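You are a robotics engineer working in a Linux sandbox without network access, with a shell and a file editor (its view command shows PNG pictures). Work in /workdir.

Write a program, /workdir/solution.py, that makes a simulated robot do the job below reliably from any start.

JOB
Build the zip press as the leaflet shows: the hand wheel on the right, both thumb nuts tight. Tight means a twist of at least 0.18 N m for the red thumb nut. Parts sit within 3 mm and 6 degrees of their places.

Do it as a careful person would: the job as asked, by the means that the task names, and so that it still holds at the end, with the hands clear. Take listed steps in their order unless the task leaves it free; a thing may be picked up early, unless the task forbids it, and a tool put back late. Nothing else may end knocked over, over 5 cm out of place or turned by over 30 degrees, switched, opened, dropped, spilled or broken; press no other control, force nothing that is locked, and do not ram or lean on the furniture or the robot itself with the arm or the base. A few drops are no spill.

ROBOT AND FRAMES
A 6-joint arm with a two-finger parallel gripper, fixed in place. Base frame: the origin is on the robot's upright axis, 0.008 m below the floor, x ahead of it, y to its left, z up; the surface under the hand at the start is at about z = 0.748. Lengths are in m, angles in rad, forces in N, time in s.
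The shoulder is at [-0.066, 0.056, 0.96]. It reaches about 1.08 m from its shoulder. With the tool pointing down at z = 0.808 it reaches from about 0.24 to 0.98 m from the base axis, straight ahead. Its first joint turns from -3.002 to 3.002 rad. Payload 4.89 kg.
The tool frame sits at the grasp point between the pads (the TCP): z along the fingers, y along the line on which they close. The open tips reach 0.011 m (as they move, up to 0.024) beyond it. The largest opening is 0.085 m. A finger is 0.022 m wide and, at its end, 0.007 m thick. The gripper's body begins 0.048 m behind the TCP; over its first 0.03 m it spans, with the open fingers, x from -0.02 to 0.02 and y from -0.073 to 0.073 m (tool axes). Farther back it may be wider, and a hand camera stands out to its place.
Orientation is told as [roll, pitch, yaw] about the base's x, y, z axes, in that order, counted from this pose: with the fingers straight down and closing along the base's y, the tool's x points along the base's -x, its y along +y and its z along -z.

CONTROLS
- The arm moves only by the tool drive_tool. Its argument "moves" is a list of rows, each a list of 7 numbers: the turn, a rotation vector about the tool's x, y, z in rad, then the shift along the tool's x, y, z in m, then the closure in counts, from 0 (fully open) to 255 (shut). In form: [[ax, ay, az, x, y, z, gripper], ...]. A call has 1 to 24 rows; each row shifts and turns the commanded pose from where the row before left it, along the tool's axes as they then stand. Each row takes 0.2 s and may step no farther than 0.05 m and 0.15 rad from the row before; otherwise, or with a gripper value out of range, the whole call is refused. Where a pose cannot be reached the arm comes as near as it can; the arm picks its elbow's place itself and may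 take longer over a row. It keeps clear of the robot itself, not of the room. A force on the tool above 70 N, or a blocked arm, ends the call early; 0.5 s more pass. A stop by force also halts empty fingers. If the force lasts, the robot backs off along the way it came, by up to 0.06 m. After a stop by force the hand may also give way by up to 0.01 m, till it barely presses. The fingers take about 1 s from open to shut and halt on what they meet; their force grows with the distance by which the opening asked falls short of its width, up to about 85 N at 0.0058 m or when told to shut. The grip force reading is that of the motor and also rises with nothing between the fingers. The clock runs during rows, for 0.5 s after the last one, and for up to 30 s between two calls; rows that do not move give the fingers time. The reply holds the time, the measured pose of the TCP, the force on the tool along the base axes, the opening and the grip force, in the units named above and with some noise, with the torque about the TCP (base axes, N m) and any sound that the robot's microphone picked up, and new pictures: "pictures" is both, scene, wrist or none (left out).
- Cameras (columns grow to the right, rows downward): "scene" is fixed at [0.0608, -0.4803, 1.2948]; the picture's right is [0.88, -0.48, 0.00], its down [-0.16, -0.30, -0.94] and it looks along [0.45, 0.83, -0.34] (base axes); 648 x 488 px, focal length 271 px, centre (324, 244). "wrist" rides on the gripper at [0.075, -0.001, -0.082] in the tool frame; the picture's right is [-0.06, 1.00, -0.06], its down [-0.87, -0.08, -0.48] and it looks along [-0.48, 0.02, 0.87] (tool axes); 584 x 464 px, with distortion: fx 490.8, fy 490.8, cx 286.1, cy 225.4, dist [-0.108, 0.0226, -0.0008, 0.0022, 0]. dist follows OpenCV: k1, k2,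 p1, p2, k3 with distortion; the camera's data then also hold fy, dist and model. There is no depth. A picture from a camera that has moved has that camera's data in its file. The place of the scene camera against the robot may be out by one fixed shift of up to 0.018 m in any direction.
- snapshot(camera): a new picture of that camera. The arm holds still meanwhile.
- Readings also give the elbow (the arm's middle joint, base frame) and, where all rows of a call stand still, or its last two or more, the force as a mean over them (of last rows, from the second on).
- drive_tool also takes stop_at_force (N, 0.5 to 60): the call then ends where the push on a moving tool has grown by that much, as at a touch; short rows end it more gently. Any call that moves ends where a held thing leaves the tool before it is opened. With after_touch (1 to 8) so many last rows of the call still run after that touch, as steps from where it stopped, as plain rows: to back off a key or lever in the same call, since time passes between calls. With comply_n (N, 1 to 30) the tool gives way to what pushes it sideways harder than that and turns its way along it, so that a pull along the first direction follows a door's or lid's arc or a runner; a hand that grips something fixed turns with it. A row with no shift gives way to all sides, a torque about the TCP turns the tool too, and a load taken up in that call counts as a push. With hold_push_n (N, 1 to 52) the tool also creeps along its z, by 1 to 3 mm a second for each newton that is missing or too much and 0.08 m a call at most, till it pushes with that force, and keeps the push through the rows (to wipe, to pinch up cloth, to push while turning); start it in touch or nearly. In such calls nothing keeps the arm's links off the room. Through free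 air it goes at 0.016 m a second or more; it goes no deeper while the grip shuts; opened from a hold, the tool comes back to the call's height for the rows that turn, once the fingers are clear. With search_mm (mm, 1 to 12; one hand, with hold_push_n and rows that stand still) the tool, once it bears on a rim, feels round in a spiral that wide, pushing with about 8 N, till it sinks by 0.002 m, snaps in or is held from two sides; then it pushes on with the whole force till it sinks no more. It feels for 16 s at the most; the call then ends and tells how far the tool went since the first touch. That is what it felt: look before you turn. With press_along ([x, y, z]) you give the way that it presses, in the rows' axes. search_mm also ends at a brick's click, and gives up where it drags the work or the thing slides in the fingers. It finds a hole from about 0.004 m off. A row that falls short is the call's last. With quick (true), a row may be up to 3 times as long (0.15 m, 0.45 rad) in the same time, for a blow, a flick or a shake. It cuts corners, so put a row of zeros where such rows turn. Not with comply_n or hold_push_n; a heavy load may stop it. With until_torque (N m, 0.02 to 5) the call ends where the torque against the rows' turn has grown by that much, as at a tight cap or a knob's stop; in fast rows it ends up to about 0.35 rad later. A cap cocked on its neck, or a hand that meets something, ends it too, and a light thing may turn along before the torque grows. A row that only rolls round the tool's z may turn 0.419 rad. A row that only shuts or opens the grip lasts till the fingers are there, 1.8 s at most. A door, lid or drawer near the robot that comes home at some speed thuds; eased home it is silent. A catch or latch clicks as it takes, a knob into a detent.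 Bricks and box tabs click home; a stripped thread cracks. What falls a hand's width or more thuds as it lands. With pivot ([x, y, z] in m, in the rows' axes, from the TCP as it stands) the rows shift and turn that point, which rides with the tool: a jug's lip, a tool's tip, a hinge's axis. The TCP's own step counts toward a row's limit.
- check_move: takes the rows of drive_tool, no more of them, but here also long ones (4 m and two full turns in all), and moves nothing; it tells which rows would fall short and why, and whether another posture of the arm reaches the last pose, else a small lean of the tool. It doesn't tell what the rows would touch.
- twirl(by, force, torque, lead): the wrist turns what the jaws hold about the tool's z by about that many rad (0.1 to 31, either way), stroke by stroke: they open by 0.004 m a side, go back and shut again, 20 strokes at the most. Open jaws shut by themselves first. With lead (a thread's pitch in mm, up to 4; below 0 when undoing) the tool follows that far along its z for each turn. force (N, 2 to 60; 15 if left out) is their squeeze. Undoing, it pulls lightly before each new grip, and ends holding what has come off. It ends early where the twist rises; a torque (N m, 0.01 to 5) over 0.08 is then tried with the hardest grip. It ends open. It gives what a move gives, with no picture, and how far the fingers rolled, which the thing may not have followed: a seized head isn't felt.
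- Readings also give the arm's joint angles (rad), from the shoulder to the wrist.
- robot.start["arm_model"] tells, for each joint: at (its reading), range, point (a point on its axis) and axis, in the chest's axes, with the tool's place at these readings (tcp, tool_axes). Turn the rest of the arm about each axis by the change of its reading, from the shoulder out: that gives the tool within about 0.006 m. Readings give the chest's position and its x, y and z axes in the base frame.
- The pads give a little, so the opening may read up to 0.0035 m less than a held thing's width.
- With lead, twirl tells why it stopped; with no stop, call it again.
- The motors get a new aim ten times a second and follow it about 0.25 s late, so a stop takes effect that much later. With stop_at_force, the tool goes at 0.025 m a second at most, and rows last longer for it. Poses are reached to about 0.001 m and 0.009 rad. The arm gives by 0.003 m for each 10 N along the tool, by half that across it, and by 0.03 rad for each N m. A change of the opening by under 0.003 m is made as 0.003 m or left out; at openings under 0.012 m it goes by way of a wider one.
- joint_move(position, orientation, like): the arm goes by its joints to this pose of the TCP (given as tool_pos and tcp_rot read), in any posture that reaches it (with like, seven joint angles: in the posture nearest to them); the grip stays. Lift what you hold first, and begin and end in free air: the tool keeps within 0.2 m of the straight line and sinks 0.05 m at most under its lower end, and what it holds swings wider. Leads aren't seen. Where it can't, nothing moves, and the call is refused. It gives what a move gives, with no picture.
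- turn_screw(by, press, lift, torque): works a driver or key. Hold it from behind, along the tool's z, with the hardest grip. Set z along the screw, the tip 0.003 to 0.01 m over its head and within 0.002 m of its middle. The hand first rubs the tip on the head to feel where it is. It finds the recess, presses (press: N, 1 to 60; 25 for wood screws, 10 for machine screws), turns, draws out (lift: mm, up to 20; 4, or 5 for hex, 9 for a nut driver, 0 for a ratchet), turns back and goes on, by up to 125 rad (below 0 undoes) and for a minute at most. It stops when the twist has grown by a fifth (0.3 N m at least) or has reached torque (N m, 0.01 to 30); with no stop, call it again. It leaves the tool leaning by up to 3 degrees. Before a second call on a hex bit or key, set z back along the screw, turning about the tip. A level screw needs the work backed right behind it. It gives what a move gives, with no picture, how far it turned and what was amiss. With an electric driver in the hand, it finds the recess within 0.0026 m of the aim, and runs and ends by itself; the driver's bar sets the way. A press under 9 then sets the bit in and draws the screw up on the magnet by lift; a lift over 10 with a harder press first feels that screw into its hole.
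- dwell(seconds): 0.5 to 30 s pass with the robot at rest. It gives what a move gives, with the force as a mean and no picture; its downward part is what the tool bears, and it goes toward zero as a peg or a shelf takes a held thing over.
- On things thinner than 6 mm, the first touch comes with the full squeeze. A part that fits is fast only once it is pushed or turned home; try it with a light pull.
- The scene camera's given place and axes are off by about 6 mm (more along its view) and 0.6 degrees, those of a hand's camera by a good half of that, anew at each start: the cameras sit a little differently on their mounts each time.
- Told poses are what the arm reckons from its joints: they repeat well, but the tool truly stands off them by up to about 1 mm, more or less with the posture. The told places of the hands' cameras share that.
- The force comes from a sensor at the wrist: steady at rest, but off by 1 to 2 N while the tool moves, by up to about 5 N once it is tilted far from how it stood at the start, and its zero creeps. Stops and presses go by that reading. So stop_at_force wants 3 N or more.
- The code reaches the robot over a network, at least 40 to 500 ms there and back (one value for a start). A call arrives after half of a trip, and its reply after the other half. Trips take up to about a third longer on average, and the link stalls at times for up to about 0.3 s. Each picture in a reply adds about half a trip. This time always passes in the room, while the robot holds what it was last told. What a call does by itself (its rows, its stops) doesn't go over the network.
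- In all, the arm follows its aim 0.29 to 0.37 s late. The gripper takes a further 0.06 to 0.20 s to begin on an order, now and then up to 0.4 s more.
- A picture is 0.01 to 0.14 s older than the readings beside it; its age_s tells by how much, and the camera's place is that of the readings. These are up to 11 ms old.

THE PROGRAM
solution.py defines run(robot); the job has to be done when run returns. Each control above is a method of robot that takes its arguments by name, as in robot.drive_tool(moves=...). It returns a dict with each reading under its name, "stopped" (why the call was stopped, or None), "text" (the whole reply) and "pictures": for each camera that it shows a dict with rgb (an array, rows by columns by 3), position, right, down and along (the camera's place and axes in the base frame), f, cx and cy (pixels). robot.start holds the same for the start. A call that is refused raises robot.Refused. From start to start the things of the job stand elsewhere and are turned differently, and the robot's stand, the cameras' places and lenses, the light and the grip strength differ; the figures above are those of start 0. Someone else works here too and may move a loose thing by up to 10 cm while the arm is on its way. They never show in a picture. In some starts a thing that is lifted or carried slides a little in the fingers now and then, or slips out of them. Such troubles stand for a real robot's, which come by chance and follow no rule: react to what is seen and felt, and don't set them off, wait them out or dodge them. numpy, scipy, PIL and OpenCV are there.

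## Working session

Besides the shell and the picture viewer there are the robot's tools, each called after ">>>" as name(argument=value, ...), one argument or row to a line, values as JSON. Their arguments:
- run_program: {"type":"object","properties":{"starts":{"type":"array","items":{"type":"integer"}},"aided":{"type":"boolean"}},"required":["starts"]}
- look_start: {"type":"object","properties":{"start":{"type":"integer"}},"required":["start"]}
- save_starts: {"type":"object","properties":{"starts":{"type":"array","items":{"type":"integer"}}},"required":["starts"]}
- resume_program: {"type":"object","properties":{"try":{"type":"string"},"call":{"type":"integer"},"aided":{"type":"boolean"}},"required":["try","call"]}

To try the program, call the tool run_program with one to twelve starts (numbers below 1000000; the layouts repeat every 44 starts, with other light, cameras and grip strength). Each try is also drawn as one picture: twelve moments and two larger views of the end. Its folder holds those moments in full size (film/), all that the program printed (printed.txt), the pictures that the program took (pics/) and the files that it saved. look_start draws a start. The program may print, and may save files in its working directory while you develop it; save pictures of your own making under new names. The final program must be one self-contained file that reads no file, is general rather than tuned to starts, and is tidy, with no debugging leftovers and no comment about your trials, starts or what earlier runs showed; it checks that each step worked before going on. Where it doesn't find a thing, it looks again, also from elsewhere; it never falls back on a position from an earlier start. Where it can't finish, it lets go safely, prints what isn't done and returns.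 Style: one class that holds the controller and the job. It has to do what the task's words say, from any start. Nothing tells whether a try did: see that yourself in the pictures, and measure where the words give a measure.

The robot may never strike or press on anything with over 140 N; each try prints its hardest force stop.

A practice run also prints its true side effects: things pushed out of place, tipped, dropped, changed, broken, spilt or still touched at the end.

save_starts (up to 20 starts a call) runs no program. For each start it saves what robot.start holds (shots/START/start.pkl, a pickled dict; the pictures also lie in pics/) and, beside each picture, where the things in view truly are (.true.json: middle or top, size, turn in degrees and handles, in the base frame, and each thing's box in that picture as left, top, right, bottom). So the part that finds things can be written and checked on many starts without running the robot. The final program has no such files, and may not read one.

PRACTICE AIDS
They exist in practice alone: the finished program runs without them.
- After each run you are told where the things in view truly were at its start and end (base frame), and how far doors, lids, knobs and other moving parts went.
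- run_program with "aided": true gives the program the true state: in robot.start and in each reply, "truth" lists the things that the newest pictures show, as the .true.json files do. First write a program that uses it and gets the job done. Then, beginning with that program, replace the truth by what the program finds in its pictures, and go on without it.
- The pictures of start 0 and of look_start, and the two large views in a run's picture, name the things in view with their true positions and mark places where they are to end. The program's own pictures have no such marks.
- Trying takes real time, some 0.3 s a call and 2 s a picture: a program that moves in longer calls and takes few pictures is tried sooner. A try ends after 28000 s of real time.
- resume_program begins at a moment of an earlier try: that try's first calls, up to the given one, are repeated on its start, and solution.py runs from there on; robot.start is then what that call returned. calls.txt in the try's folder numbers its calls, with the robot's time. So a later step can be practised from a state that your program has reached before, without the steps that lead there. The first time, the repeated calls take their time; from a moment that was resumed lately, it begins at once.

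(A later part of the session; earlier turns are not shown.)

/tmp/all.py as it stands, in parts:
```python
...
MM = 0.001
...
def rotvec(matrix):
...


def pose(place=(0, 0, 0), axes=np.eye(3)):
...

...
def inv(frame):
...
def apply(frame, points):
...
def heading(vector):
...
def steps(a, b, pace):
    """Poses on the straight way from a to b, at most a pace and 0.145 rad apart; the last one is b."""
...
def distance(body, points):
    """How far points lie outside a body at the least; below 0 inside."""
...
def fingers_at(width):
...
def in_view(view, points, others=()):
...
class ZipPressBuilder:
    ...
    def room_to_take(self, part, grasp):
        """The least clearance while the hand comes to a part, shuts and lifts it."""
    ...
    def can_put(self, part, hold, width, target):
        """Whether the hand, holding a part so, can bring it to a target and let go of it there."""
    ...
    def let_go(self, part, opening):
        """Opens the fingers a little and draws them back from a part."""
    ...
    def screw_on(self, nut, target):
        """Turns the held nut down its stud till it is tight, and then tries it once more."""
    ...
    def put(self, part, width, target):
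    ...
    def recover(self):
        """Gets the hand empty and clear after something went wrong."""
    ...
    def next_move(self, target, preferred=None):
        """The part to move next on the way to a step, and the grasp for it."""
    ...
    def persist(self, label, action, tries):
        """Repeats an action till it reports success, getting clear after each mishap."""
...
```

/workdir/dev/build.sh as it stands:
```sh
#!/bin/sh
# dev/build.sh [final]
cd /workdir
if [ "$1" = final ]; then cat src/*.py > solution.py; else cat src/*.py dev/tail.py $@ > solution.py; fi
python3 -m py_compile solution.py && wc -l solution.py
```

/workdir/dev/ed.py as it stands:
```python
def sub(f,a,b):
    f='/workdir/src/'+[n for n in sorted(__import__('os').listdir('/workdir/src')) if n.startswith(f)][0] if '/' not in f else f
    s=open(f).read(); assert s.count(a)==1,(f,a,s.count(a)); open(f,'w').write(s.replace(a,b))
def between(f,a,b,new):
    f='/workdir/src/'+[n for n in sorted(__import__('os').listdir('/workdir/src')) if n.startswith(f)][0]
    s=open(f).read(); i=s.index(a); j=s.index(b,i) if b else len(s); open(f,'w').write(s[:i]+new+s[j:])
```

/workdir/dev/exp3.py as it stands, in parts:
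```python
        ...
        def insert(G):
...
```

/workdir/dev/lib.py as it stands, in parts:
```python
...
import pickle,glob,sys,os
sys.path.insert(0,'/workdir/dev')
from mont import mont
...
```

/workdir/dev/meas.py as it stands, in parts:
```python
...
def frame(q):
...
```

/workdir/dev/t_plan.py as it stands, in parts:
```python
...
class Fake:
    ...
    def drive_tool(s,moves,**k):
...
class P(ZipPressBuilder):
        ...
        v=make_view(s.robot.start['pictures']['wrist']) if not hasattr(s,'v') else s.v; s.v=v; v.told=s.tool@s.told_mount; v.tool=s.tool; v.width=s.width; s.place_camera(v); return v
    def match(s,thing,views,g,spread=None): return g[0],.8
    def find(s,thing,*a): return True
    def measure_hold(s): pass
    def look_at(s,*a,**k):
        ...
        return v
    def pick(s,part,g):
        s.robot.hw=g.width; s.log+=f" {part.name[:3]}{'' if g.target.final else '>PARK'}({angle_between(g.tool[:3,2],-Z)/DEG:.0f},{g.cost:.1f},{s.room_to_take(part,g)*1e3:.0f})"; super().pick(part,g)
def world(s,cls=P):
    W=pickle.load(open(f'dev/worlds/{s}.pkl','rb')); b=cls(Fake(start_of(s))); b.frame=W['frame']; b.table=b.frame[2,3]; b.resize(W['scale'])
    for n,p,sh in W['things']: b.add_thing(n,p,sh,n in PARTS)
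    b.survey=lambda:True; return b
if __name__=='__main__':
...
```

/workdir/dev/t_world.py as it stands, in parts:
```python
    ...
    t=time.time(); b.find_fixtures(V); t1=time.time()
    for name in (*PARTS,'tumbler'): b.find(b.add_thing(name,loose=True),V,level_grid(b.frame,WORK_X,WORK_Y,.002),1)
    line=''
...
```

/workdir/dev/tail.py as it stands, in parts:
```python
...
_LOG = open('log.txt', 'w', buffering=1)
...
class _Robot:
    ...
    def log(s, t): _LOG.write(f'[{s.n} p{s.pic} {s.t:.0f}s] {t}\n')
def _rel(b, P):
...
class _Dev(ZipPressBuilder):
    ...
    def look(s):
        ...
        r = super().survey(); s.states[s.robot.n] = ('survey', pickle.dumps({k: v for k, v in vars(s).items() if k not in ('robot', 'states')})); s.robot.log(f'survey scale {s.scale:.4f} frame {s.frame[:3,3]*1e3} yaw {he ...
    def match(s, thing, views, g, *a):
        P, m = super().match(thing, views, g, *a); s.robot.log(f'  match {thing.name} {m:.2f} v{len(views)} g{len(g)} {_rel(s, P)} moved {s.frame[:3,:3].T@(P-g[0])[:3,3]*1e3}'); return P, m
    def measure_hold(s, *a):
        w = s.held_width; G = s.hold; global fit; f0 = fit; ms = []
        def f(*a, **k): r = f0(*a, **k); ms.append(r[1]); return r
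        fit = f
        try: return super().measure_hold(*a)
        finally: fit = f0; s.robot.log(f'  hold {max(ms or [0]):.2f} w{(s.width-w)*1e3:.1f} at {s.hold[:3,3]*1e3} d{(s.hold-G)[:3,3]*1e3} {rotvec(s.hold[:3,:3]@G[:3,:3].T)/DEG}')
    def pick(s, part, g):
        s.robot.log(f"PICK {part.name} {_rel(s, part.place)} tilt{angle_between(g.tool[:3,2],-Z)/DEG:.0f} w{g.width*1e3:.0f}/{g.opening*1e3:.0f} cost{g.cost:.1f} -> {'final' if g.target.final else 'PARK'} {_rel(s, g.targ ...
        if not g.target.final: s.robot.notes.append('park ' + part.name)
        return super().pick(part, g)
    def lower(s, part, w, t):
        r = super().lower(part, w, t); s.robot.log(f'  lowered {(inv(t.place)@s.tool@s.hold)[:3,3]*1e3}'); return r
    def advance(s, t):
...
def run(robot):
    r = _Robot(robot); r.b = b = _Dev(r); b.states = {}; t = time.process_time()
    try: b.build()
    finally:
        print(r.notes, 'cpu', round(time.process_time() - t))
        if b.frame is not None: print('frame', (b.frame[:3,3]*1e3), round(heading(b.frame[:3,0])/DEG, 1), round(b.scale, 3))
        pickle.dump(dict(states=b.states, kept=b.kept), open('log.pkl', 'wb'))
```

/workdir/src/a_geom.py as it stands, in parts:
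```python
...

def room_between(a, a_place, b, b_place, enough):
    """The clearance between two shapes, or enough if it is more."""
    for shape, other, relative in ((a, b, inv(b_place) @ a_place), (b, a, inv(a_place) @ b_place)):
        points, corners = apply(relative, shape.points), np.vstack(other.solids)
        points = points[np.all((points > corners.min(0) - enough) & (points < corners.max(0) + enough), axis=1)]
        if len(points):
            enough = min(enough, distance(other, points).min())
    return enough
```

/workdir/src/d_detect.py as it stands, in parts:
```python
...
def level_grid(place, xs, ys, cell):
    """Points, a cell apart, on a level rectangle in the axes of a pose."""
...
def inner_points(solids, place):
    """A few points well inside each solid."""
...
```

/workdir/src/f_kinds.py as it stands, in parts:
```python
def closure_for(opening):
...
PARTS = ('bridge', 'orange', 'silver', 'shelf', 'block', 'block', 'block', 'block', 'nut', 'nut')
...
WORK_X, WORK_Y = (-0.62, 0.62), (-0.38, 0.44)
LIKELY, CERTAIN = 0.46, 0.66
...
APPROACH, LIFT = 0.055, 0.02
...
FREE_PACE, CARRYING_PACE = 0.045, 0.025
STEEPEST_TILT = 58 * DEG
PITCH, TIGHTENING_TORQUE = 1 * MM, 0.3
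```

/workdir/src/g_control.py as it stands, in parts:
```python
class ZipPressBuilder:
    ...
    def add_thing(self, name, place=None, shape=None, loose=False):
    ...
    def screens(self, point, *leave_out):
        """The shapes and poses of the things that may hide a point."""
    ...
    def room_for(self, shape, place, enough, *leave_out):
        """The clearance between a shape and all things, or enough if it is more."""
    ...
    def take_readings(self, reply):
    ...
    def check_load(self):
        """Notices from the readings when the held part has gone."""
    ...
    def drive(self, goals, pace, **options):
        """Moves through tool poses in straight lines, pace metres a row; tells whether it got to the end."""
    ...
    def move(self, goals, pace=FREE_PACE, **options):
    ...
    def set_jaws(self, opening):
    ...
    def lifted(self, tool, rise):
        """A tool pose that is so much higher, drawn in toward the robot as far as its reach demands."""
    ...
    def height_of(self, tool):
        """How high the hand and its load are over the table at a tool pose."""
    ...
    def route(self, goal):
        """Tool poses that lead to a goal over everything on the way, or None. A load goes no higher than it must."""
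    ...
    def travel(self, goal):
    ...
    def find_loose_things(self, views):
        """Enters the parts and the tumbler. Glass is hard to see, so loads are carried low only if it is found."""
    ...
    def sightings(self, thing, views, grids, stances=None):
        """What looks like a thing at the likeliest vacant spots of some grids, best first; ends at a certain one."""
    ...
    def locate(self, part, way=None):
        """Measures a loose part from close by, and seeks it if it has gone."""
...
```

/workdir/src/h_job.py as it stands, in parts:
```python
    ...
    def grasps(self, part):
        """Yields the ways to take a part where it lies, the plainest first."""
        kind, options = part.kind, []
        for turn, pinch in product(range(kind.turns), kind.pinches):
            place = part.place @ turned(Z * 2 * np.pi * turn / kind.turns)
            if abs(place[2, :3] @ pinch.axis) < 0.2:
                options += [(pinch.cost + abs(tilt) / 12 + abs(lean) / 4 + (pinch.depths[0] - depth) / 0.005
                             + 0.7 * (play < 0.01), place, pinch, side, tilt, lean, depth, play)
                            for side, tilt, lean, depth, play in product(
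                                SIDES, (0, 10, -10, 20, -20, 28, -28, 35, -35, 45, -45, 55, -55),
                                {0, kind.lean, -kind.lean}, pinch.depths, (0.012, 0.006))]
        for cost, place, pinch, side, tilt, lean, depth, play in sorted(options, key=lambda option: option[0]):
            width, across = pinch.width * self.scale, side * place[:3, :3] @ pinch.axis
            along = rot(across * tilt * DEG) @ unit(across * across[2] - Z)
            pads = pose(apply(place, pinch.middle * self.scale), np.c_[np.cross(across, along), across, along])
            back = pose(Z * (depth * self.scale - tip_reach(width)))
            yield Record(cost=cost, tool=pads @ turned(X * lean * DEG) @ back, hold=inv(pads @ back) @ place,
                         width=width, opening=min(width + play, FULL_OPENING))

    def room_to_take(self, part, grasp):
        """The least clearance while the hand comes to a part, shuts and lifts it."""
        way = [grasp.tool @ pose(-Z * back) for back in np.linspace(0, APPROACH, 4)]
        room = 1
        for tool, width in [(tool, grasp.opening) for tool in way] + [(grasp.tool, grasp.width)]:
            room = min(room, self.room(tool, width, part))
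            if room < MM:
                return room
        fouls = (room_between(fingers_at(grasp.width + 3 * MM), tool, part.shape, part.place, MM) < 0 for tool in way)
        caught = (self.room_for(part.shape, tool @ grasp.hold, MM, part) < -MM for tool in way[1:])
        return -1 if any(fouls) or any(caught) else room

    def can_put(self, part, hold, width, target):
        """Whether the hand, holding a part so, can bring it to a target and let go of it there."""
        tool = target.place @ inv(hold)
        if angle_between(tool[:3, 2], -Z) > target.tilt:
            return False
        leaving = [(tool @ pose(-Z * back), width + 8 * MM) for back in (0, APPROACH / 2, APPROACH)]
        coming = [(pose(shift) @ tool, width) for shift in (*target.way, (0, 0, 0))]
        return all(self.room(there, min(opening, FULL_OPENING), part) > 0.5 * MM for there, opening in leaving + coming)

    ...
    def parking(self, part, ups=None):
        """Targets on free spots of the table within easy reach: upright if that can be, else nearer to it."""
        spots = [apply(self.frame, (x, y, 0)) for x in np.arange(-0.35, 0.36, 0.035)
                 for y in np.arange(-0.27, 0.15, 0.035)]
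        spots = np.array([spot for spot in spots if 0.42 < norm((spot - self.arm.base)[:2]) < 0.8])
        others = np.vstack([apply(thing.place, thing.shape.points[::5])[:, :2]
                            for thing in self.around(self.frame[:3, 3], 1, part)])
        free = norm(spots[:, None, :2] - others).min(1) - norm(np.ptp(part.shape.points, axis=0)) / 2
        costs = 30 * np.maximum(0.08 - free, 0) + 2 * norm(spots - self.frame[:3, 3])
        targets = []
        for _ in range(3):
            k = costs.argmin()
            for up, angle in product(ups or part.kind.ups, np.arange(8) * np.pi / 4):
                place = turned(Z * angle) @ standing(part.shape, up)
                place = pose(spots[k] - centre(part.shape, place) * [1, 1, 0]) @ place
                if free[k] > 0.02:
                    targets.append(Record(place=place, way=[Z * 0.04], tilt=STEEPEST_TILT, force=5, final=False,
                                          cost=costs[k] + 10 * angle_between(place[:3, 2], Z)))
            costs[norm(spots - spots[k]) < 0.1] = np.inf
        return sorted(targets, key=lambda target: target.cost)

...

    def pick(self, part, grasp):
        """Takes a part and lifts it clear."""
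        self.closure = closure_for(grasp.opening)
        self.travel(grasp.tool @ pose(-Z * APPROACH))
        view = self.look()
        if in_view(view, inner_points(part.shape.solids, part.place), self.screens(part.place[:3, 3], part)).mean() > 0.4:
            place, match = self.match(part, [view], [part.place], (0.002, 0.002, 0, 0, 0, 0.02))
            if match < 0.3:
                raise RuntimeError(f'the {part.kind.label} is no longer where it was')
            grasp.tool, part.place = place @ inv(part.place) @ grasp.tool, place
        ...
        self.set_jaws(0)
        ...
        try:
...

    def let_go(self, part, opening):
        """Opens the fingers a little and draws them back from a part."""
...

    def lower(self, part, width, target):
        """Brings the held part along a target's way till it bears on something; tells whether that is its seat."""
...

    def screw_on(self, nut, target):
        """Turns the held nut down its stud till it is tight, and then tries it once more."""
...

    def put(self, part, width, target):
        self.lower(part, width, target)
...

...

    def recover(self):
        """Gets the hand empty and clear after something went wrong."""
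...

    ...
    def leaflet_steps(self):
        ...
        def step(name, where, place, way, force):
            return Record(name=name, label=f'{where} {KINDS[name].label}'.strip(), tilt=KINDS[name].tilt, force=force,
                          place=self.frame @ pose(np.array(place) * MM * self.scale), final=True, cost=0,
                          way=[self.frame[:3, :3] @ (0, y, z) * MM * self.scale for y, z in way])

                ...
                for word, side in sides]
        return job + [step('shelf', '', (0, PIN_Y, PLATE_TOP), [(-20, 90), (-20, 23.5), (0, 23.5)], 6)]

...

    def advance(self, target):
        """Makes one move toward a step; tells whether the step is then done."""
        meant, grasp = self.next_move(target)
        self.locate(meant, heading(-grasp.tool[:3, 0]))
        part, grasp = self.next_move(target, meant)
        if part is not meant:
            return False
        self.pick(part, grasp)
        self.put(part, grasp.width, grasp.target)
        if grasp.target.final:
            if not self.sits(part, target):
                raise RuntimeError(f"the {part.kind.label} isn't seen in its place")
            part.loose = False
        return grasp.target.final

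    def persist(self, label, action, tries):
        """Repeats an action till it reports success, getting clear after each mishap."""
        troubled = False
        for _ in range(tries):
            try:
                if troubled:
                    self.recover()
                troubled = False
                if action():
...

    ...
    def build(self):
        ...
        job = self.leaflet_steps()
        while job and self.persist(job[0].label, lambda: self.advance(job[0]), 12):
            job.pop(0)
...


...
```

```bash
cd /workdir && python3 - <<'E'
import sys; sys.path.insert(0,'/workdir/dev')
from ed import sub,between
sub('h',"""            if abs(place[2, :3] @ pinch.axis) < 0.2:
                options += [(pinch.cost + abs(tilt) / 12""","""            slope = abs(place[2, :3] @ pinch.axis)
            if slope < (0.2 if kind.turns > 2 else 0.6):
                options += [(pinch.cost + 6 * slope + abs(tilt) / 12""")
between('h',"    def room_to_take(self","    def can_put(",'''    def room_to_take(self, part, grasp):
        """The least clearance while the hand comes to a part and shuts; below 0 also if it couldn't be lifted."""
        way = [grasp.tool @ pose(-Z * back) for back in np.linspace(0, APPROACH, 4)]
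        room = 1
        for tool, width in [(tool, grasp.opening) for tool in way] + [(grasp.tool, grasp.width)]:
            room = min(room, self.room(tool, width, part))
            if room < MM:
                return room
        lifts = [self.lifted(grasp.tool, rise) for rise in (LIFT / 2, LIFT, 2 * LIFT)]
        fouls = (room_between(fingers_at(grasp.width + 3 * MM), tool, part.shape, part.place, MM) < 0 for tool in way)
        caught = (self.room_for(part.shape, tool @ grasp.hold, MM, part) < -MM
                  or self.room(tool, grasp.width, part) < MM for tool in lifts)
        return -1 if any(fouls) or any(caught) else room

''')
sub('h',"def can_put(self, part, hold, width, target):","def can_put(self, part, hold, width, target, leeway=0):")
sub('h',"> target.tilt:\n            return False","> target.tilt + leeway:\n            return False")
between('h',"    def pick(self","    def let_go(",'''    def grip(self, part, grasp):
        """Brings the hand to a part, with a last look on the way, and shuts it."""
        self.closure = closure_for(grasp.opening)
        self.travel(grasp.tool @ pose(-Z * APPROACH))
        view, points = self.look(), inner_points(part.shape.solids, part.place)
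        if in_view(view, points, self.screens(points[0], part)).mean() > 0.4:
            seen = self.match(part, [view], [part.place], (0.002, 0.002, 0, 0, 0, 0.02 * (part.kind.turns < 3)))
            if seen.match < 0.3:
                raise RuntimeError(f'the {part.kind.label} is no longer where it was')
            grasp.tool, part.place = seen.place @ inv(part.place) @ grasp.tool, seen.place
        self.move([grasp.tool], 0.005, stop_at_force=6)
        self.set_jaws(0)
        self.held, self.hold, self.held_width, part.place = part, grasp.hold, grasp.width, None
        try:
            self.check_load()
            self.measure_hold()
        except RuntimeError:
            self.bad_poses.append(grasp.tool)
            self.let_go(part, grasp.opening)
            raise

''')
between('h',"    def lower(self","    def screw_on(",'''    def lower(self, part, target):
        """Brings the held part along a target's way till it bears on its seat, feeling for it if it sticks."""
        self.travel(pose(target.way[0]) @ target.place @ inv(self.hold))
        for x, y in ((0, 0), (0, 0), (1, 1), (-1, -1), (1, -1), (-1, 1)):
            self.measure_hold()
            off_axis = target.threaded and abs(self.hold[0, 3]) > 1.5 * MM
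            if off_axis or not self.can_put(part, self.hold, self.held_width, target, target.tilt / 10):
                raise RuntimeError(f'the {part.kind.label} has shifted too far in the fingers')
            tool = pose(self.frame[:3, :3] @ (x * MM, y * MM, 0)) @ target.place @ inv(self.hold)
            way = [pose(shift) @ tool for shift in target.way]
            self.move(way[:1], 0.01)
            if self.drive(way[1:] or way, 0.005, stop_at_force=target.force):
                self.drive([pose(-Z * 4 * MM) @ tool], 0.003 if target.force > 8 else 0.0015,
                           stop_at_force=target.force)
                if (self.tool @ self.hold)[2, 3] - target.place[2, 3] < (THREAD if target.threaded else 1.5 * MM):
                    return
            self.move([there for there in way[::-1] if there[2, 3] > self.aim[2, 3] + MM] or way[:1], 0.01)
        self.bad_poses.append(target.place @ inv(self.hold))
        raise RuntimeError(f"the {part.kind.label} doesn't go down into its place")

''')
between('h',"    def put(self","    def recover(",'''    def carry(self, part, target):
        """Lifts the held part and puts it down at a target."""
        self.move([self.lifted(self.aim, LIFT)], 0.005, stop_at_force=20)
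        self.lower(part, target)
        if target.threaded:
            self.screw_on(part, target)
        else:
            self.let_go(part, self.held_width + 8 * MM)
            part.place = part.last = target.place

    def sits(self, part, target):
        """Looks whether a part is in its place on the press, from more sides if one picture leaves a doubt."""
        points = inner_points(part.shape.solids, target.place)
        view = self.look_at(points, 0.22, 65, heading(-self.tool[:3, 0]), self.screens(points[0], part))
        seen = self.match(part, [view] if view else [], [target.place], (0.0005, 0.0005, 0.003, 0, 0, 0))
        if seen.match > LIKELY and overhang(part.shape, seen.place, target.place) < 1.5 * MM:
            return True
        return self.examine(part, target.place) and overhang(part.shape, part.place, target.place) < 2 * MM

''')
sub('a','''def room_between(''','''def overhang(shape, place, proper):
    """How far a shape stands out of the space that it would fill in its proper pose."""
    return distance(shape, apply(inv(proper) @ place, shape.points)).max()


def room_between(''')
sub('h',"force=5, final=False,\n                                          cost=","force=5, final=False,\n                                          threaded=False, cost=")
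sub('h',"way=[Z * 0.04], tilt","way=[Z * LIFT], tilt")
sub('h',"final=True, cost=0,\n                          way=","final=True, cost=0,\n                          threaded=name == 'nut', way=")
sub('h',"[(-20, 90), (-20, 23.5), (0, 23.5)]","[(-20, 35), (-20, 23.5), (0, 23.5)]")
sub('f',"PITCH, TIGHTENING_TORQUE = 1 * MM, 0.3","PITCH, THREAD, TIGHTENING_TORQUE = 1 * MM, 6.5 * MM, 0.3")
between('h',"    def advance(self","    def persist(",'''    def advance(self, target):
        """Makes one move toward a step; tells whether the step is then done."""
        for thing in self.things:
            if thing.place is None and thing.last is not None:
                self.seek(thing)
        meant, grasp = self.next_move(target)
        self.locate(meant, heading(-grasp.tool[:3, 0]))
        part, grasp = self.next_move(target, meant)
        if part is not meant:
            return False
        x, y, z = apply(inv(target.place), part.place[:3, 3])
        self.grip(part, grasp)
        if grasp.target.threaded and np.hypot(x, y) < 2 * MM and abs(z) < THREAD:
            self.screw_on(part, target)
        else:
            self.carry(part, grasp.target)
        if grasp.target.final:
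            if not self.sits(part, target):
                raise RuntimeError(f"the {part.kind.label} isn't seen in its place")
            part.loose = False
        return grasp.target.final

''')
sub('h',"lambda: self.advance(job[0]), 12)","lambda: self.advance(job[0]), 16)")
# dev tail
T='/workdir/dev/tail.py'
s=open(T).read(); i=s.index("    def match(s"); j=s.index("    def measure_hold")
s=s[:i]+'''    def match(s, thing, views, g, *a):
        r = super().match(thing, views, g, *a)
        if r.match > .3 or len(g) == 1: s.robot.log(f'  match {thing.name} {r.match:.2f} v{len(views)} g{len(g)} {_rel(s, r.place)}' + (f' moved {s.frame[:3,:3].T@(r.place-g[0])[:3,3]*1e3}' if len(g) == 1 else ''))
        return r
    exams = []
    def examine(s, part, hint):
        p = s.robot.pic; last = part.last; s.robot.log(f'EXAMINE {part.name} {_rel(s, hint)}'); r = super().examine(part, hint)
        s.exams.append(dict(index=[i for i, t in enumerate(s.things) if t is part][0], hint=hint, last=last, pics=list(range(p + 1, s.robot.pic + 1)), result=part.place if r else None))
        s.robot.log(f"EXAMINED {part.name} {_rel(s, part.place) if r else 'no'}"); return r
    def seek(s, part):
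        s.robot.log(f'SEEK {part.name}'); return super().seek(part)
'''+s[j:]
s=s.replace("def pick(s, part, g)","def grip(s, part, g)").replace("super().pick(part, g)","super().grip(part, g)").replace("def lower(s, part, w, t)","def lower(s, part, t)").replace("super().lower(part, w, t)","super().lower(part, t)").replace("kept=b.kept)","kept=b.kept, exams=b.exams)")
open(T,'w').write(s)
T='/workdir/dev/t_plan.py'
s=open(T).read()
s=s.replace("return g[0],.8","return Record(place=g[0],match=.8)").replace("def find(s,thing,*a): return True","def sightings(s,thing,*a): return [Record(place=thing.place,match=.8)]").replace("def pick(s,part,g)","def grip(s,part,g)").replace("super().pick(","super().grip(").replace("b.survey=lambda:True;","b.survey=lambda:True; b.carrying_height=LIFT;")
open(T,'w').write(s)
T='/workdir/dev/t_world.py'
s=open(T).read()
s=s.replace("for name in (*PARTS,'tumbler'): b.find(b.add_thing(name,loose=True),V,level_grid(b.frame,WORK_X,WORK_Y,.002),1)","b.find_loose_things(V)")
open(T,'w').write(s)
E
cat > dev/x_drop.py <<'E'


# ======== experiment: forced drops during the job ========
_travel = _Dev.travel
_done = []
def _dropping(s, goal):
    part = s.held; rng = np.random.default_rng(int(abs(goal[0, 3]) * 1e7))
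    if not part or any(part is d for d in _done): return _travel(s, goal)
    _done.append(part)
    if rng.random() > dict(block=.4, nut=.7).get(part.name, 1): return _travel(s, goal)
    pts = []; here = s.aim
    for r in s.route(goal): pts += steps(here, r, CARRYING_PACE); here = r
    k = int(rng.integers(len(pts) // 3, len(pts) - 1)); pts = pts[:k + 2]
    if len(pts) > 20: s.move(pts[:-20], CARRYING_PACE); pts = pts[-20:]; k = 18
    rows = []; here = s.aim
    for i, there in enumerate(pts):
        st, here = inv(here) @ there, there; rows.append([*map(float, rotvec(st[:3, :3])), *map(float, st[:3, 3]), 255 if i < k else closure_for(min(s.held_width + .02, .085))])
    s.take_readings(s.robot.drive_tool(moves=rows)); s.reply['text'] += 'left the tool'
    s.robot.log(f'DROP {part.name} at {_rel(s, s.tool @ s.hold)} height {s.height_of(s.tool)*1e3:.0f}'); s.check_load()
_Dev.travel = _dropping
E
time python3 dev/t_plan.py 0 1 2 5 7 8 9 12 & python3 dev/t_plan.py 14 15 17 19 20 27 34 36 > /tmp/o2; wait; cat /tmp/o2
```

```text
The zip press is built.
0  blo(0,0.1,10) blo(0,0.2,7) bri>PARK(0,0.9,7) sil(0,0.4,10) blo(0,0.1,10) blo(0,0.1,10) ora(0,0.4,10) bri(0,0.2,10) nut(0,0.2,10) nut(0,0.2,10) she(0,0.2,10) sim 296 cpu 10
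The zip press is built.
1  blo(0,0.2,10) blo(0,0.1,10) sil(0,0.4,10) blo(0,0.2,10) blo(0,0.2,10) ora(0,0.3,10) bri(0,0.3,10) nut(0,0.2,10) nut(0,0.2,10) she(0,0.1,10) sim 279 cpu 11
The zip press is built.
2  blo(0,0.2,10) blo(0,0.2,10) sil(0,0.3,10) blo(0,0.1,10) blo(0,0.2,10) ora(0,0.4,10) bri(0,0.4,10) nut(0,0.2,10) nut(0,0.2,10) she(0,0.3,10) sim 272 cpu 12
The zip press is built.
5  blo(0,0.1,10) blo(0,0.2,10) sil(0,0.2,10) blo(0,0.1,10) blo(0,0.3,10) ora(0,0.4,10) bri(0,1.1,10) nut(0,0.2,10) nut(0,0.2,10) she(0,0.1,10) sim 277 cpu 10
The zip press is built.
7  blo(5,1.4,5) blo(0,0.3,10) sil(0,0.2,10) blo(0,0.2,10) blo(0,0.1,10) ora(0,0.4,10) bri(0,0.4,10) nut(0,0.2,10) nut(0,0.2,10) she(0,0.3,10) sim 276 cpu 12
The zip press is built.
8  blo(0,0.1,10) blo(0,0.3,10) sil(0,0.3,10) blo(0,0.2,10) blo>PARK(20,2.7,7) blo(0,0.2,10) ora(0,0.4,10) bri(0,0.4,10) nut(0,0.2,10) nut(0,0.2,10) she(0,0.1,10) sim 304 cpu 13
The zip press is built.
9  blo(10,1.0,5) blo(0,0.2,10) sil(0,0.3,10) blo(0,0.2,10) blo(0,0.1,10) ora(0,0.4,10) bri(0,1.2,9) nut(0,0.2,10) nut(0,0.2,10) she(0,0.2,10) sim 277 cpu 11
The zip press is built.
12  blo(0,0.2,6) blo(0,0.2,10) sil(0,0.4,10) blo(0,0.2,10) blo(0,0.2,10) ora(0,0.4,10) bri(0,0.4,10) nut(0,0.2,10) nut>PARK(10,1.4,8) nut(0,0.2,10) she(0,0.2,10) sim 299 cpu 14
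The zip press is built.
14  blo(0,0.2,10) blo(0,0.2,10) sil(0,0.4,10) blo(0,0.3,10) blo>PARK(10,1.9,10) blo(0,0.2,10) ora(0,0.4,10) bri(0,0.4,10) nut(0,0.2,10) nut(0,0.2,10) she(0,0.1,10) sim 300 cpu 15
The zip press is built.
15  blo(0,0.1,10) blo(0,0.3,10) sil(0,0.3,10) blo(0,0.2,10) blo(0,0.2,10) ora(0,0.4,10) bri(0,1.8,7) nut(0,0.3,10) nut(0,0.2,10) she(0,0.1,10) sim 279 cpu 10
The zip press is built.
17  blo(0,0.3,10) blo(0,0.3,10) sil(0,0.2,10) blo(0,0.3,10) blo(0,0.1,10) ora(0,0.3,10) bri(10,2.0,6) nut(0,0.2,10) nut>PARK(20,3.1,10) nut(0,0.2,10) she(0,0.2,10) sim 296 cpu 25
The zip press is built.
19  blo(0,0.1,7) blo(0,0.1,10) sil(0,0.3,10) blo(0,0.1,10) blo(0,0.1,10) ora(0,0.3,10) bri(5,1.6,10) nut(0,0.2,9) nut(0,0.2,10) she(0,0.1,10) sim 264 cpu 12
The zip press is built.
20  blo(0,0.1,10) blo(0,0.1,10) sil(0,0.3,10) blo(0,0.1,10) blo(0,0.1,10) ora(0,0.4,10) bri(0,1.2,7) nut(0,0.2,10) nut(0,0.2,10) she(0,0.2,10) sim 256 cpu 10
The zip press is built.
27  blo(0,0.1,10) blo(0,0.2,10) sil(0,0.3,10) blo(0,0.1,10) blo>PARK(35,3.7,10) blo(0,0.3,10) ora(0,0.4,10) bri(0,0.2,10) nut(0,0.2,10) nut>PARK(20,3.0,10) nut(0,0.2,10) she(0,0.2,10) sim 324 cpu 17
The zip press is built.
34  blo(0,0.0,7) blo(0,0.2,8) bri>PARK(0,0.8,10) sil(0,0.4,10) blo(0,0.1,10) blo(0,0.2,10) ora(0,0.4,10) bri(0,0.4,10) nut>PARK(20,3.0,10) nut(0,0.2,10) nut>PARK(28,3.7,10) nut(0,0.2,10) she(0,0.1,10) sim 349 cpu 20
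The zip press is built.
36  blo(21,3.1,6) blo(0,0.2,10) sil(0,0.3,10) blo(0,0.2,9) blo(0,0.1,10) ora(0,0.4,10) bri(0,0.3,10) nut(5,1.6,10) nut>PARK(20,3.0,10) nut(0,0.2,10) she(0,0.2,10) sim 303 cpu 21
real	1m33.392s
user	1m32.744s
sys	0m0.132s
```

```bash
cd /workdir && cat >> dev/tail.py <<'E'
import builtins
def print(*a):
    t = ' '.join(map(str, a))
    if t.startswith(('Not done', 'The zip', '[')): builtins.print(t[:200])
    _LOG.write('PRINT ' + t + '\n')
E
sed -i "s/print(r.notes, 'cpu'/print([len(r.notes)], 'parks, cpu'/" dev/tail.py; dev/build.sh dev/x_drop.py
```

```text
1557 solution.py
```

>>> run_program(
  starts=[47,54,55,56,57,58],
)

```text
start 47: the program ran to its end; ended at 821 s after 279 calls; force stops 0; side effects: none; picture: runs/016_start47/film.png
truly, at the start (base frame, m): blue bearing block middle [0.71, 0.438, 0.747], turned 66.0 degrees; blue bearing block middle [0.556, 0.78, 0.747], turned 121.0 degrees; blue bearing block middle [0.379, 0.563, 0.747], turned -71.0 degrees; blue bearing block middle [0.434, 0.469, 0.747], turned -13.0 degrees; silver drive roller middle [0.779, 0.311, 0.762], turned -48.0 degrees; orange rubber roller middle [0.457, 0.614, 0.762], turned -57.0 degrees; yellow bridge plate middle [0.611, 0.184, 0.742], turned -73.0 degrees; white feed shelf middle [0.567, 0.554, 0.753], turned 46.0 degrees; red thumb nut middle [0.575, 0.684, 0.74], turned 72.0 degrees; red thumb nut middle [0.436, 0.761, 0.74], turned -157.0 degrees
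truly, at the end (base frame, m): blue bearing block middle [0.592, 0.439, 0.758], turned 134.0 degrees; blue bearing block middle [0.556, 0.78, 0.747], turned 121.0 degrees; blue bearing block middle [0.379, 0.563, 0.747], turned -71.0 degrees; blue bearing block middle [0.669, 0.357, 0.758], turned -46.0 degrees; silver drive roller middle [0.646, 0.384, 0.798], turned -49.0 degrees; orange rubber roller middle [0.457, 0.614, 0.762], turned -57.0 degrees; yellow bridge plate middle [0.611, 0.184, 0.742], turned -73.0 degrees; white feed shelf middle [0.567, 0.554, 0.753], turned 46.0 degrees; red thumb nut middle [0.575, 0.684, 0.74], turned 72.0 degrees; red thumb nut middle [0.436, 0.761, 0.74], turned -157.0 degrees; wooden roller rest middle [0.77, 0.32, 0.749], turned -48.0 degrees; wooden roller rest middle [0.458, 0.614, 0.749], turned -57.0 degrees; leaflet middle [0.894, 0.598, 0.86], turned -35.0 degrees; tumbler middle [0.336, 0.344, 0.779], turned 94.0 degrees
Not done: drive roller, upper left bearing block, upper right bearing block, rubber roller, bridge plate, left thumb nut, right thumb nut, feed shelf
[0] parks, cpu 261

start 54: the program ran to its end; ended at 1042 s after 424 calls; force stops 0; side effects: none; picture: runs/016_start54/film.png
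truly, at the start (base frame, m): blue bearing block middle [0.67, 0.236, 0.759], turned 173.0 degrees; blue bearing block middle [0.499, 0.46, 0.759], turned 9.0 degrees; blue bearing block middle [0.306, 0.67, 0.759], turned 165.0 degrees; blue bearing block middle [0.46, 0.543, 0.759], turned 78.0 degrees; silver drive roller middle [0.726, 0.072, 0.775], turned -60.0 degrees; orange rubber roller middle [0.304, 0.478, 0.775], turned -28.0 degrees; yellow bridge plate middle [0.83, 0.254, 0.754], turned -41.0 degrees; white feed shelf middle [0.469, 0.061, 0.766], turned -114.0 degrees; red thumb nut middle [0.627, 0.392, 0.753], turned 80.0 degrees; red thumb nut middle [0.408, 0.598, 0.753], turned -105.0 degrees; wooden roller rest middle [0.303, 0.477, 0.761], turned -28.0 degrees; tumbler middle [0.23, 0.334, 0.791], turned -75.0 degrees
truly, at the end (base frame, m): 
Not done: bridge plate, left thumb nut, right thumb nut, feed shelf
[6] parks, cpu 161

start 55: the program ran to its end; ended at 1903 s after 545 calls; force stops 0; side effects: none; picture: runs/016_start55/film.png
truly, at the start (base frame, m): blue bearing block middle [0.601, 0.385, 0.758], turned 99.0 degrees; blue bearing block middle [0.487, 0.222, 0.758], turned 23.0 degrees; blue bearing block middle [0.167, 0.437, 0.758], turned 78.0 degrees; blue bearing block middle [0.599, 0.568, 0.758], turned -117.0 degrees; silver drive roller middle [0.688, 0.027, 0.773], turned -48.0 degrees; orange rubber roller middle [0.309, 0.44, 0.773], turned -80.0 degrees; yellow bridge plate middle [0.905, 0.164, 0.753], turned 117.0 degrees; white feed shelf middle [0.752, 0.248, 0.764], turned 6.0 degrees; red thumb nut middle [0.686, 0.395, 0.751], turned -56.0 degrees; red thumb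 nut middle [0.556, 0.463, 0.751], turned -122.0 degrees; wooden roller rest middle [0.31, 0.44, 0.76], turned -80.0 degrees
truly, at the end (base frame, m): blue bearing block middle [0.554, 0.342, 0.769], turned -46.0 degrees; blue bearing block middle [0.634, 0.26, 0.769], turned 133.0 degrees; blue bearing block middle [0.633, 0.26, 0.798], turned 133.0 degrees; silver drive roller middle [0.603, 0.291, 0.778], turned -46.0 degrees; orange rubber roller middle [0.594, 0.3, 0.807], turned 134.0 degrees; yellow bridge plate middle [0.594, 0.301, 0.822], turned 134.0 degrees; white feed shelf middle [0.616, 0.247, 0.836], turned 50.0 degrees; red thumb nut middle [0.566, 0.354, 0.839], turned 161.0 degrees; tumbler middle [0.48, 0.045, 0.79], turned -59.0 degrees; wooden roller rest middle [0.677, 0.035, 0.76], turned -46.0 degrees
Not done: feed shelf
[0] parks, cpu 460

start 56: the program ran to its end; ended at 1019 s after 479 calls; force stops 0; side effects: none; picture: runs/016_start56/film.png
truly, at the start (base frame, m): blue bearing block middle [0.232, 0.735, 0.762], turned 21.0 degrees; blue bearing block middle [0.149, 0.568, 0.762], turned 84.0 degrees; blue bearing block middle [0.447, 0.617, 0.762], turned -170.0 degrees; blue bearing block middle [0.097, 0.747, 0.762], turned 113.0 degrees; silver drive roller middle [0.651, 0.35, 0.778], turned -41.0 degrees; orange rubber roller middle [0.266, 0.591, 0.778], turned -50.0 degrees; yellow bridge plate middle [0.522, 0.288, 0.757], turned 124.0 degrees; white feed shelf middle [0.591, 0.559, 0.769], turned 22.0 degrees; red thumb nut middle [0.285, 0.724, 0.756], turned -128.0 degrees; red thumb nut middle [0.513, 0.834, 0.756], turned -69.0 degrees; wooden roller rest middle [0.266, 0.592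, 0.764], turned -50.0 degrees; wooden roller rest middle [0.64, 0.359, 0.764], turned -41.0 degrees
truly, at the end (base frame, m): blue bearing block middle [0.343, 0.362, 0.762], turned 0.0 degrees; blue bearing block middle [0.424, 0.553, 0.803], turned -39.0 degrees; blue bearing block middle [0.424, 0.554, 0.774], turned 141.0 degrees; blue bearing block middle [0.514, 0.481, 0.774], turned 141.0 degrees; silver drive roller middle [0.48, 0.509, 0.783], turned -39.0 degrees; orange rubber roller middle [0.266, 0.591, 0.778], turned -50.0 degrees; yellow bridge plate middle [0.522, 0.288, 0.757], turned 124.0 degrees; white feed shelf middle [0.551, 0.623, 0.769], turned 19.0 degrees; red thumb nut middle [0.285, 0.724, 0.756], turned -128.0 degrees; red thumb nut middle [0.513, 0.834, 0.756], turned -69.0 degrees; wooden roller rest middle [0.266, 0.592, 0.764], turned -50.0 degrees; wooden roller rest middle [0.631, 0.344, 0.764], turned -28.0 degrees
Not done: upper right bearing block, rubber roller, bridge plate, left thumb nut, right thumb nut, feed shelf
[17] parks, cpu 139

start 57: the program ran to its end; ended at 912 s after 385 calls; force stops 0; side effects: none; picture: runs/016_start57/film.png
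truly, at the start (base frame, m): blue bearing block middle [0.16, 0.537, 0.764], turned 101.0 degrees; blue bearing block middle [0.217, 0.694, 0.764], turned -55.0 degrees; blue bearing block middle [0.345, 0.743, 0.764], turned -77.0 degrees; blue bearing block middle [0.295, 0.845, 0.764], turned 132.0 degrees; silver drive roller middle [0.543, 0.202, 0.779], turned -56.0 degrees; orange rubber roller middle [0.312, 0.671, 0.779], turned -69.0 degrees; yellow bridge plate middle [0.787, 0.345, 0.759], turned -42.0 degrees; white feed shelf middle [0.582, 0.522, 0.77], turned 140.0 degrees; red thumb nut middle [0.41, 0.565, 0.757], turned 100.0 degrees; red thumb nut middle [0.502, 0.668, 0.757], turned 80.0 degrees; wooden roller rest middle [0.313, 0.671, 0.766], turned -69.0 degrees; tumbler middle [0.014, 0.621, 0.795], turned -92.0 degrees
truly, at the end (base frame, m): blue bearing block middle [0.558, 0.42, 0.776], turned -43.0 degrees; blue bearing block middle [0.557, 0.42, 0.805], turned 136.0 degrees; blue bearing block middle [0.471, 0.501, 0.805], turned -43.0 degrees; silver drive roller middle [0.525, 0.451, 0.784], turned -43.0 degrees; orange rubber roller middle [0.514, 0.461, 0.814], turned 137.0 degrees; yellow bridge plate middle [0.682, 0.395, 0.761], turned -37.0 degrees; white feed shelf middle [0.582, 0.522, 0.77], turned 140.0 degrees; red thumb nut middle [0.388, 0.555, 0.759], turned 72.0 degrees; red thumb nut middle [0.502, 0.668, 0.757], turned 80.0 degrees; wooden roller rest middle [0.534, 0.213, 0.766], turned -56.0 degrees; leaflet middle [0.687, 0.738, 0.884], turned -41.0 degrees; taped carton of zip bags middle [1.077, 0.352, 0.835], turned -51.0 degrees
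Not done: bridge plate, left thumb nut, right thumb nut, feed shelf
[3] parks, cpu 172

start 58: the program ran to its end; ended at 3917 s after 1422 calls; force stops 0; side effects: none; picture: runs/016_start58/film.png
truly, at the start (base frame, m): blue bearing block middle [0.583, 0.331, 0.749], turned -130.0 degrees; blue bearing block middle [0.491, 0.597, 0.749], turned 39.0 degrees; blue bearing block middle [0.536, 0.464, 0.749], turned 67.0 degrees; blue bearing block middle [0.677, 0.729, 0.749], turned 66.0 degrees; silver drive roller middle [0.859, 0.165, 0.764], turned -83.0 degrees; orange rubber roller middle [0.582, 0.618, 0.764], turned -60.0 degrees; yellow bridge plate middle [0.809, 0.46, 0.744], turned -83.0 degrees; white feed shelf middle [0.948, 0.312, 0.755], turned -111.0 degrees; red thumb nut middle [0.701, 0.514, 0.743], turned 120.0 degrees; red thumb nut middle [0.655, 0.679, 0.743], turned 99.0 degrees; tumbler middle [0.601, 0.146, 0.781], turned 29.0 degrees; wooden roller rest middle [0.857, 0.178, 0.751], turned -83.0 degrees
truly, at the end (base frame, m): blue bearing block middle [0.686, 0.443, 0.76], turned 128.0 degrees; blue bearing block middle [0.482, 0.508, 0.745], turned 91.0 degrees; blue bearing block middle [0.755, 0.356, 0.76], turned 128.0 degrees; blue bearing block middle [0.677, 0.729, 0.749], turned 66.0 degrees; silver drive roller middle [0.848, 0.387, 0.752], turned -64.0 degrees; orange rubber roller middle [0.582, 0.618, 0.764], turned -60.0 degrees; yellow bridge plate middle [0.842, 0.481, 0.744], turned -55.0 degrees; white feed shelf middle [0.948, 0.312, 0.755], turned -111.0 degrees; red thumb nut middle [0.753, 0.558, 0.745], turned 130.0 degrees; red thumb nut middle [0.655, 0.679, 0.743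], turned 99.0 degrees; wooden roller rest middle [0.857, 0.178, 0.751], turned -83.0 degrees; leaflet middle [0.989, 0.59, 0.876], turned -51.0 degrees; tumbler middle [0.601, 0.146, 0.781], turned 29.0 degrees
Not done: drive roller, upper left bearing block, upper right bearing block, rubber roller, bridge plate, left thumb nut, right thumb nut, feed shelf
[3] parks, cpu 1617
```

```bash
cd /workdir && ls && wc -l src/*.py && ls runs | tail -20
```

```text
__pycache__
dev
old
pics
runs
shots
solution.py
src
start0
  167 src/a_geom.py
  109 src/b_shapes.py
  189 src/c_vision.py
  117 src/d_detect.py
   45 src/e_arm.py
   68 src/f_kinds.py
  458 src/g_control.py
  314 src/h_job.py
 1467 total
012_start7
012_start9
013_start0
013_start34
014_start46
014_start47
014_start48
014_start49
014_start50
014_start51
014_start52
014_start53
015_start47
015_start54
016_start47
016_start54
016_start55
016_start56
016_start57
016_start58
```

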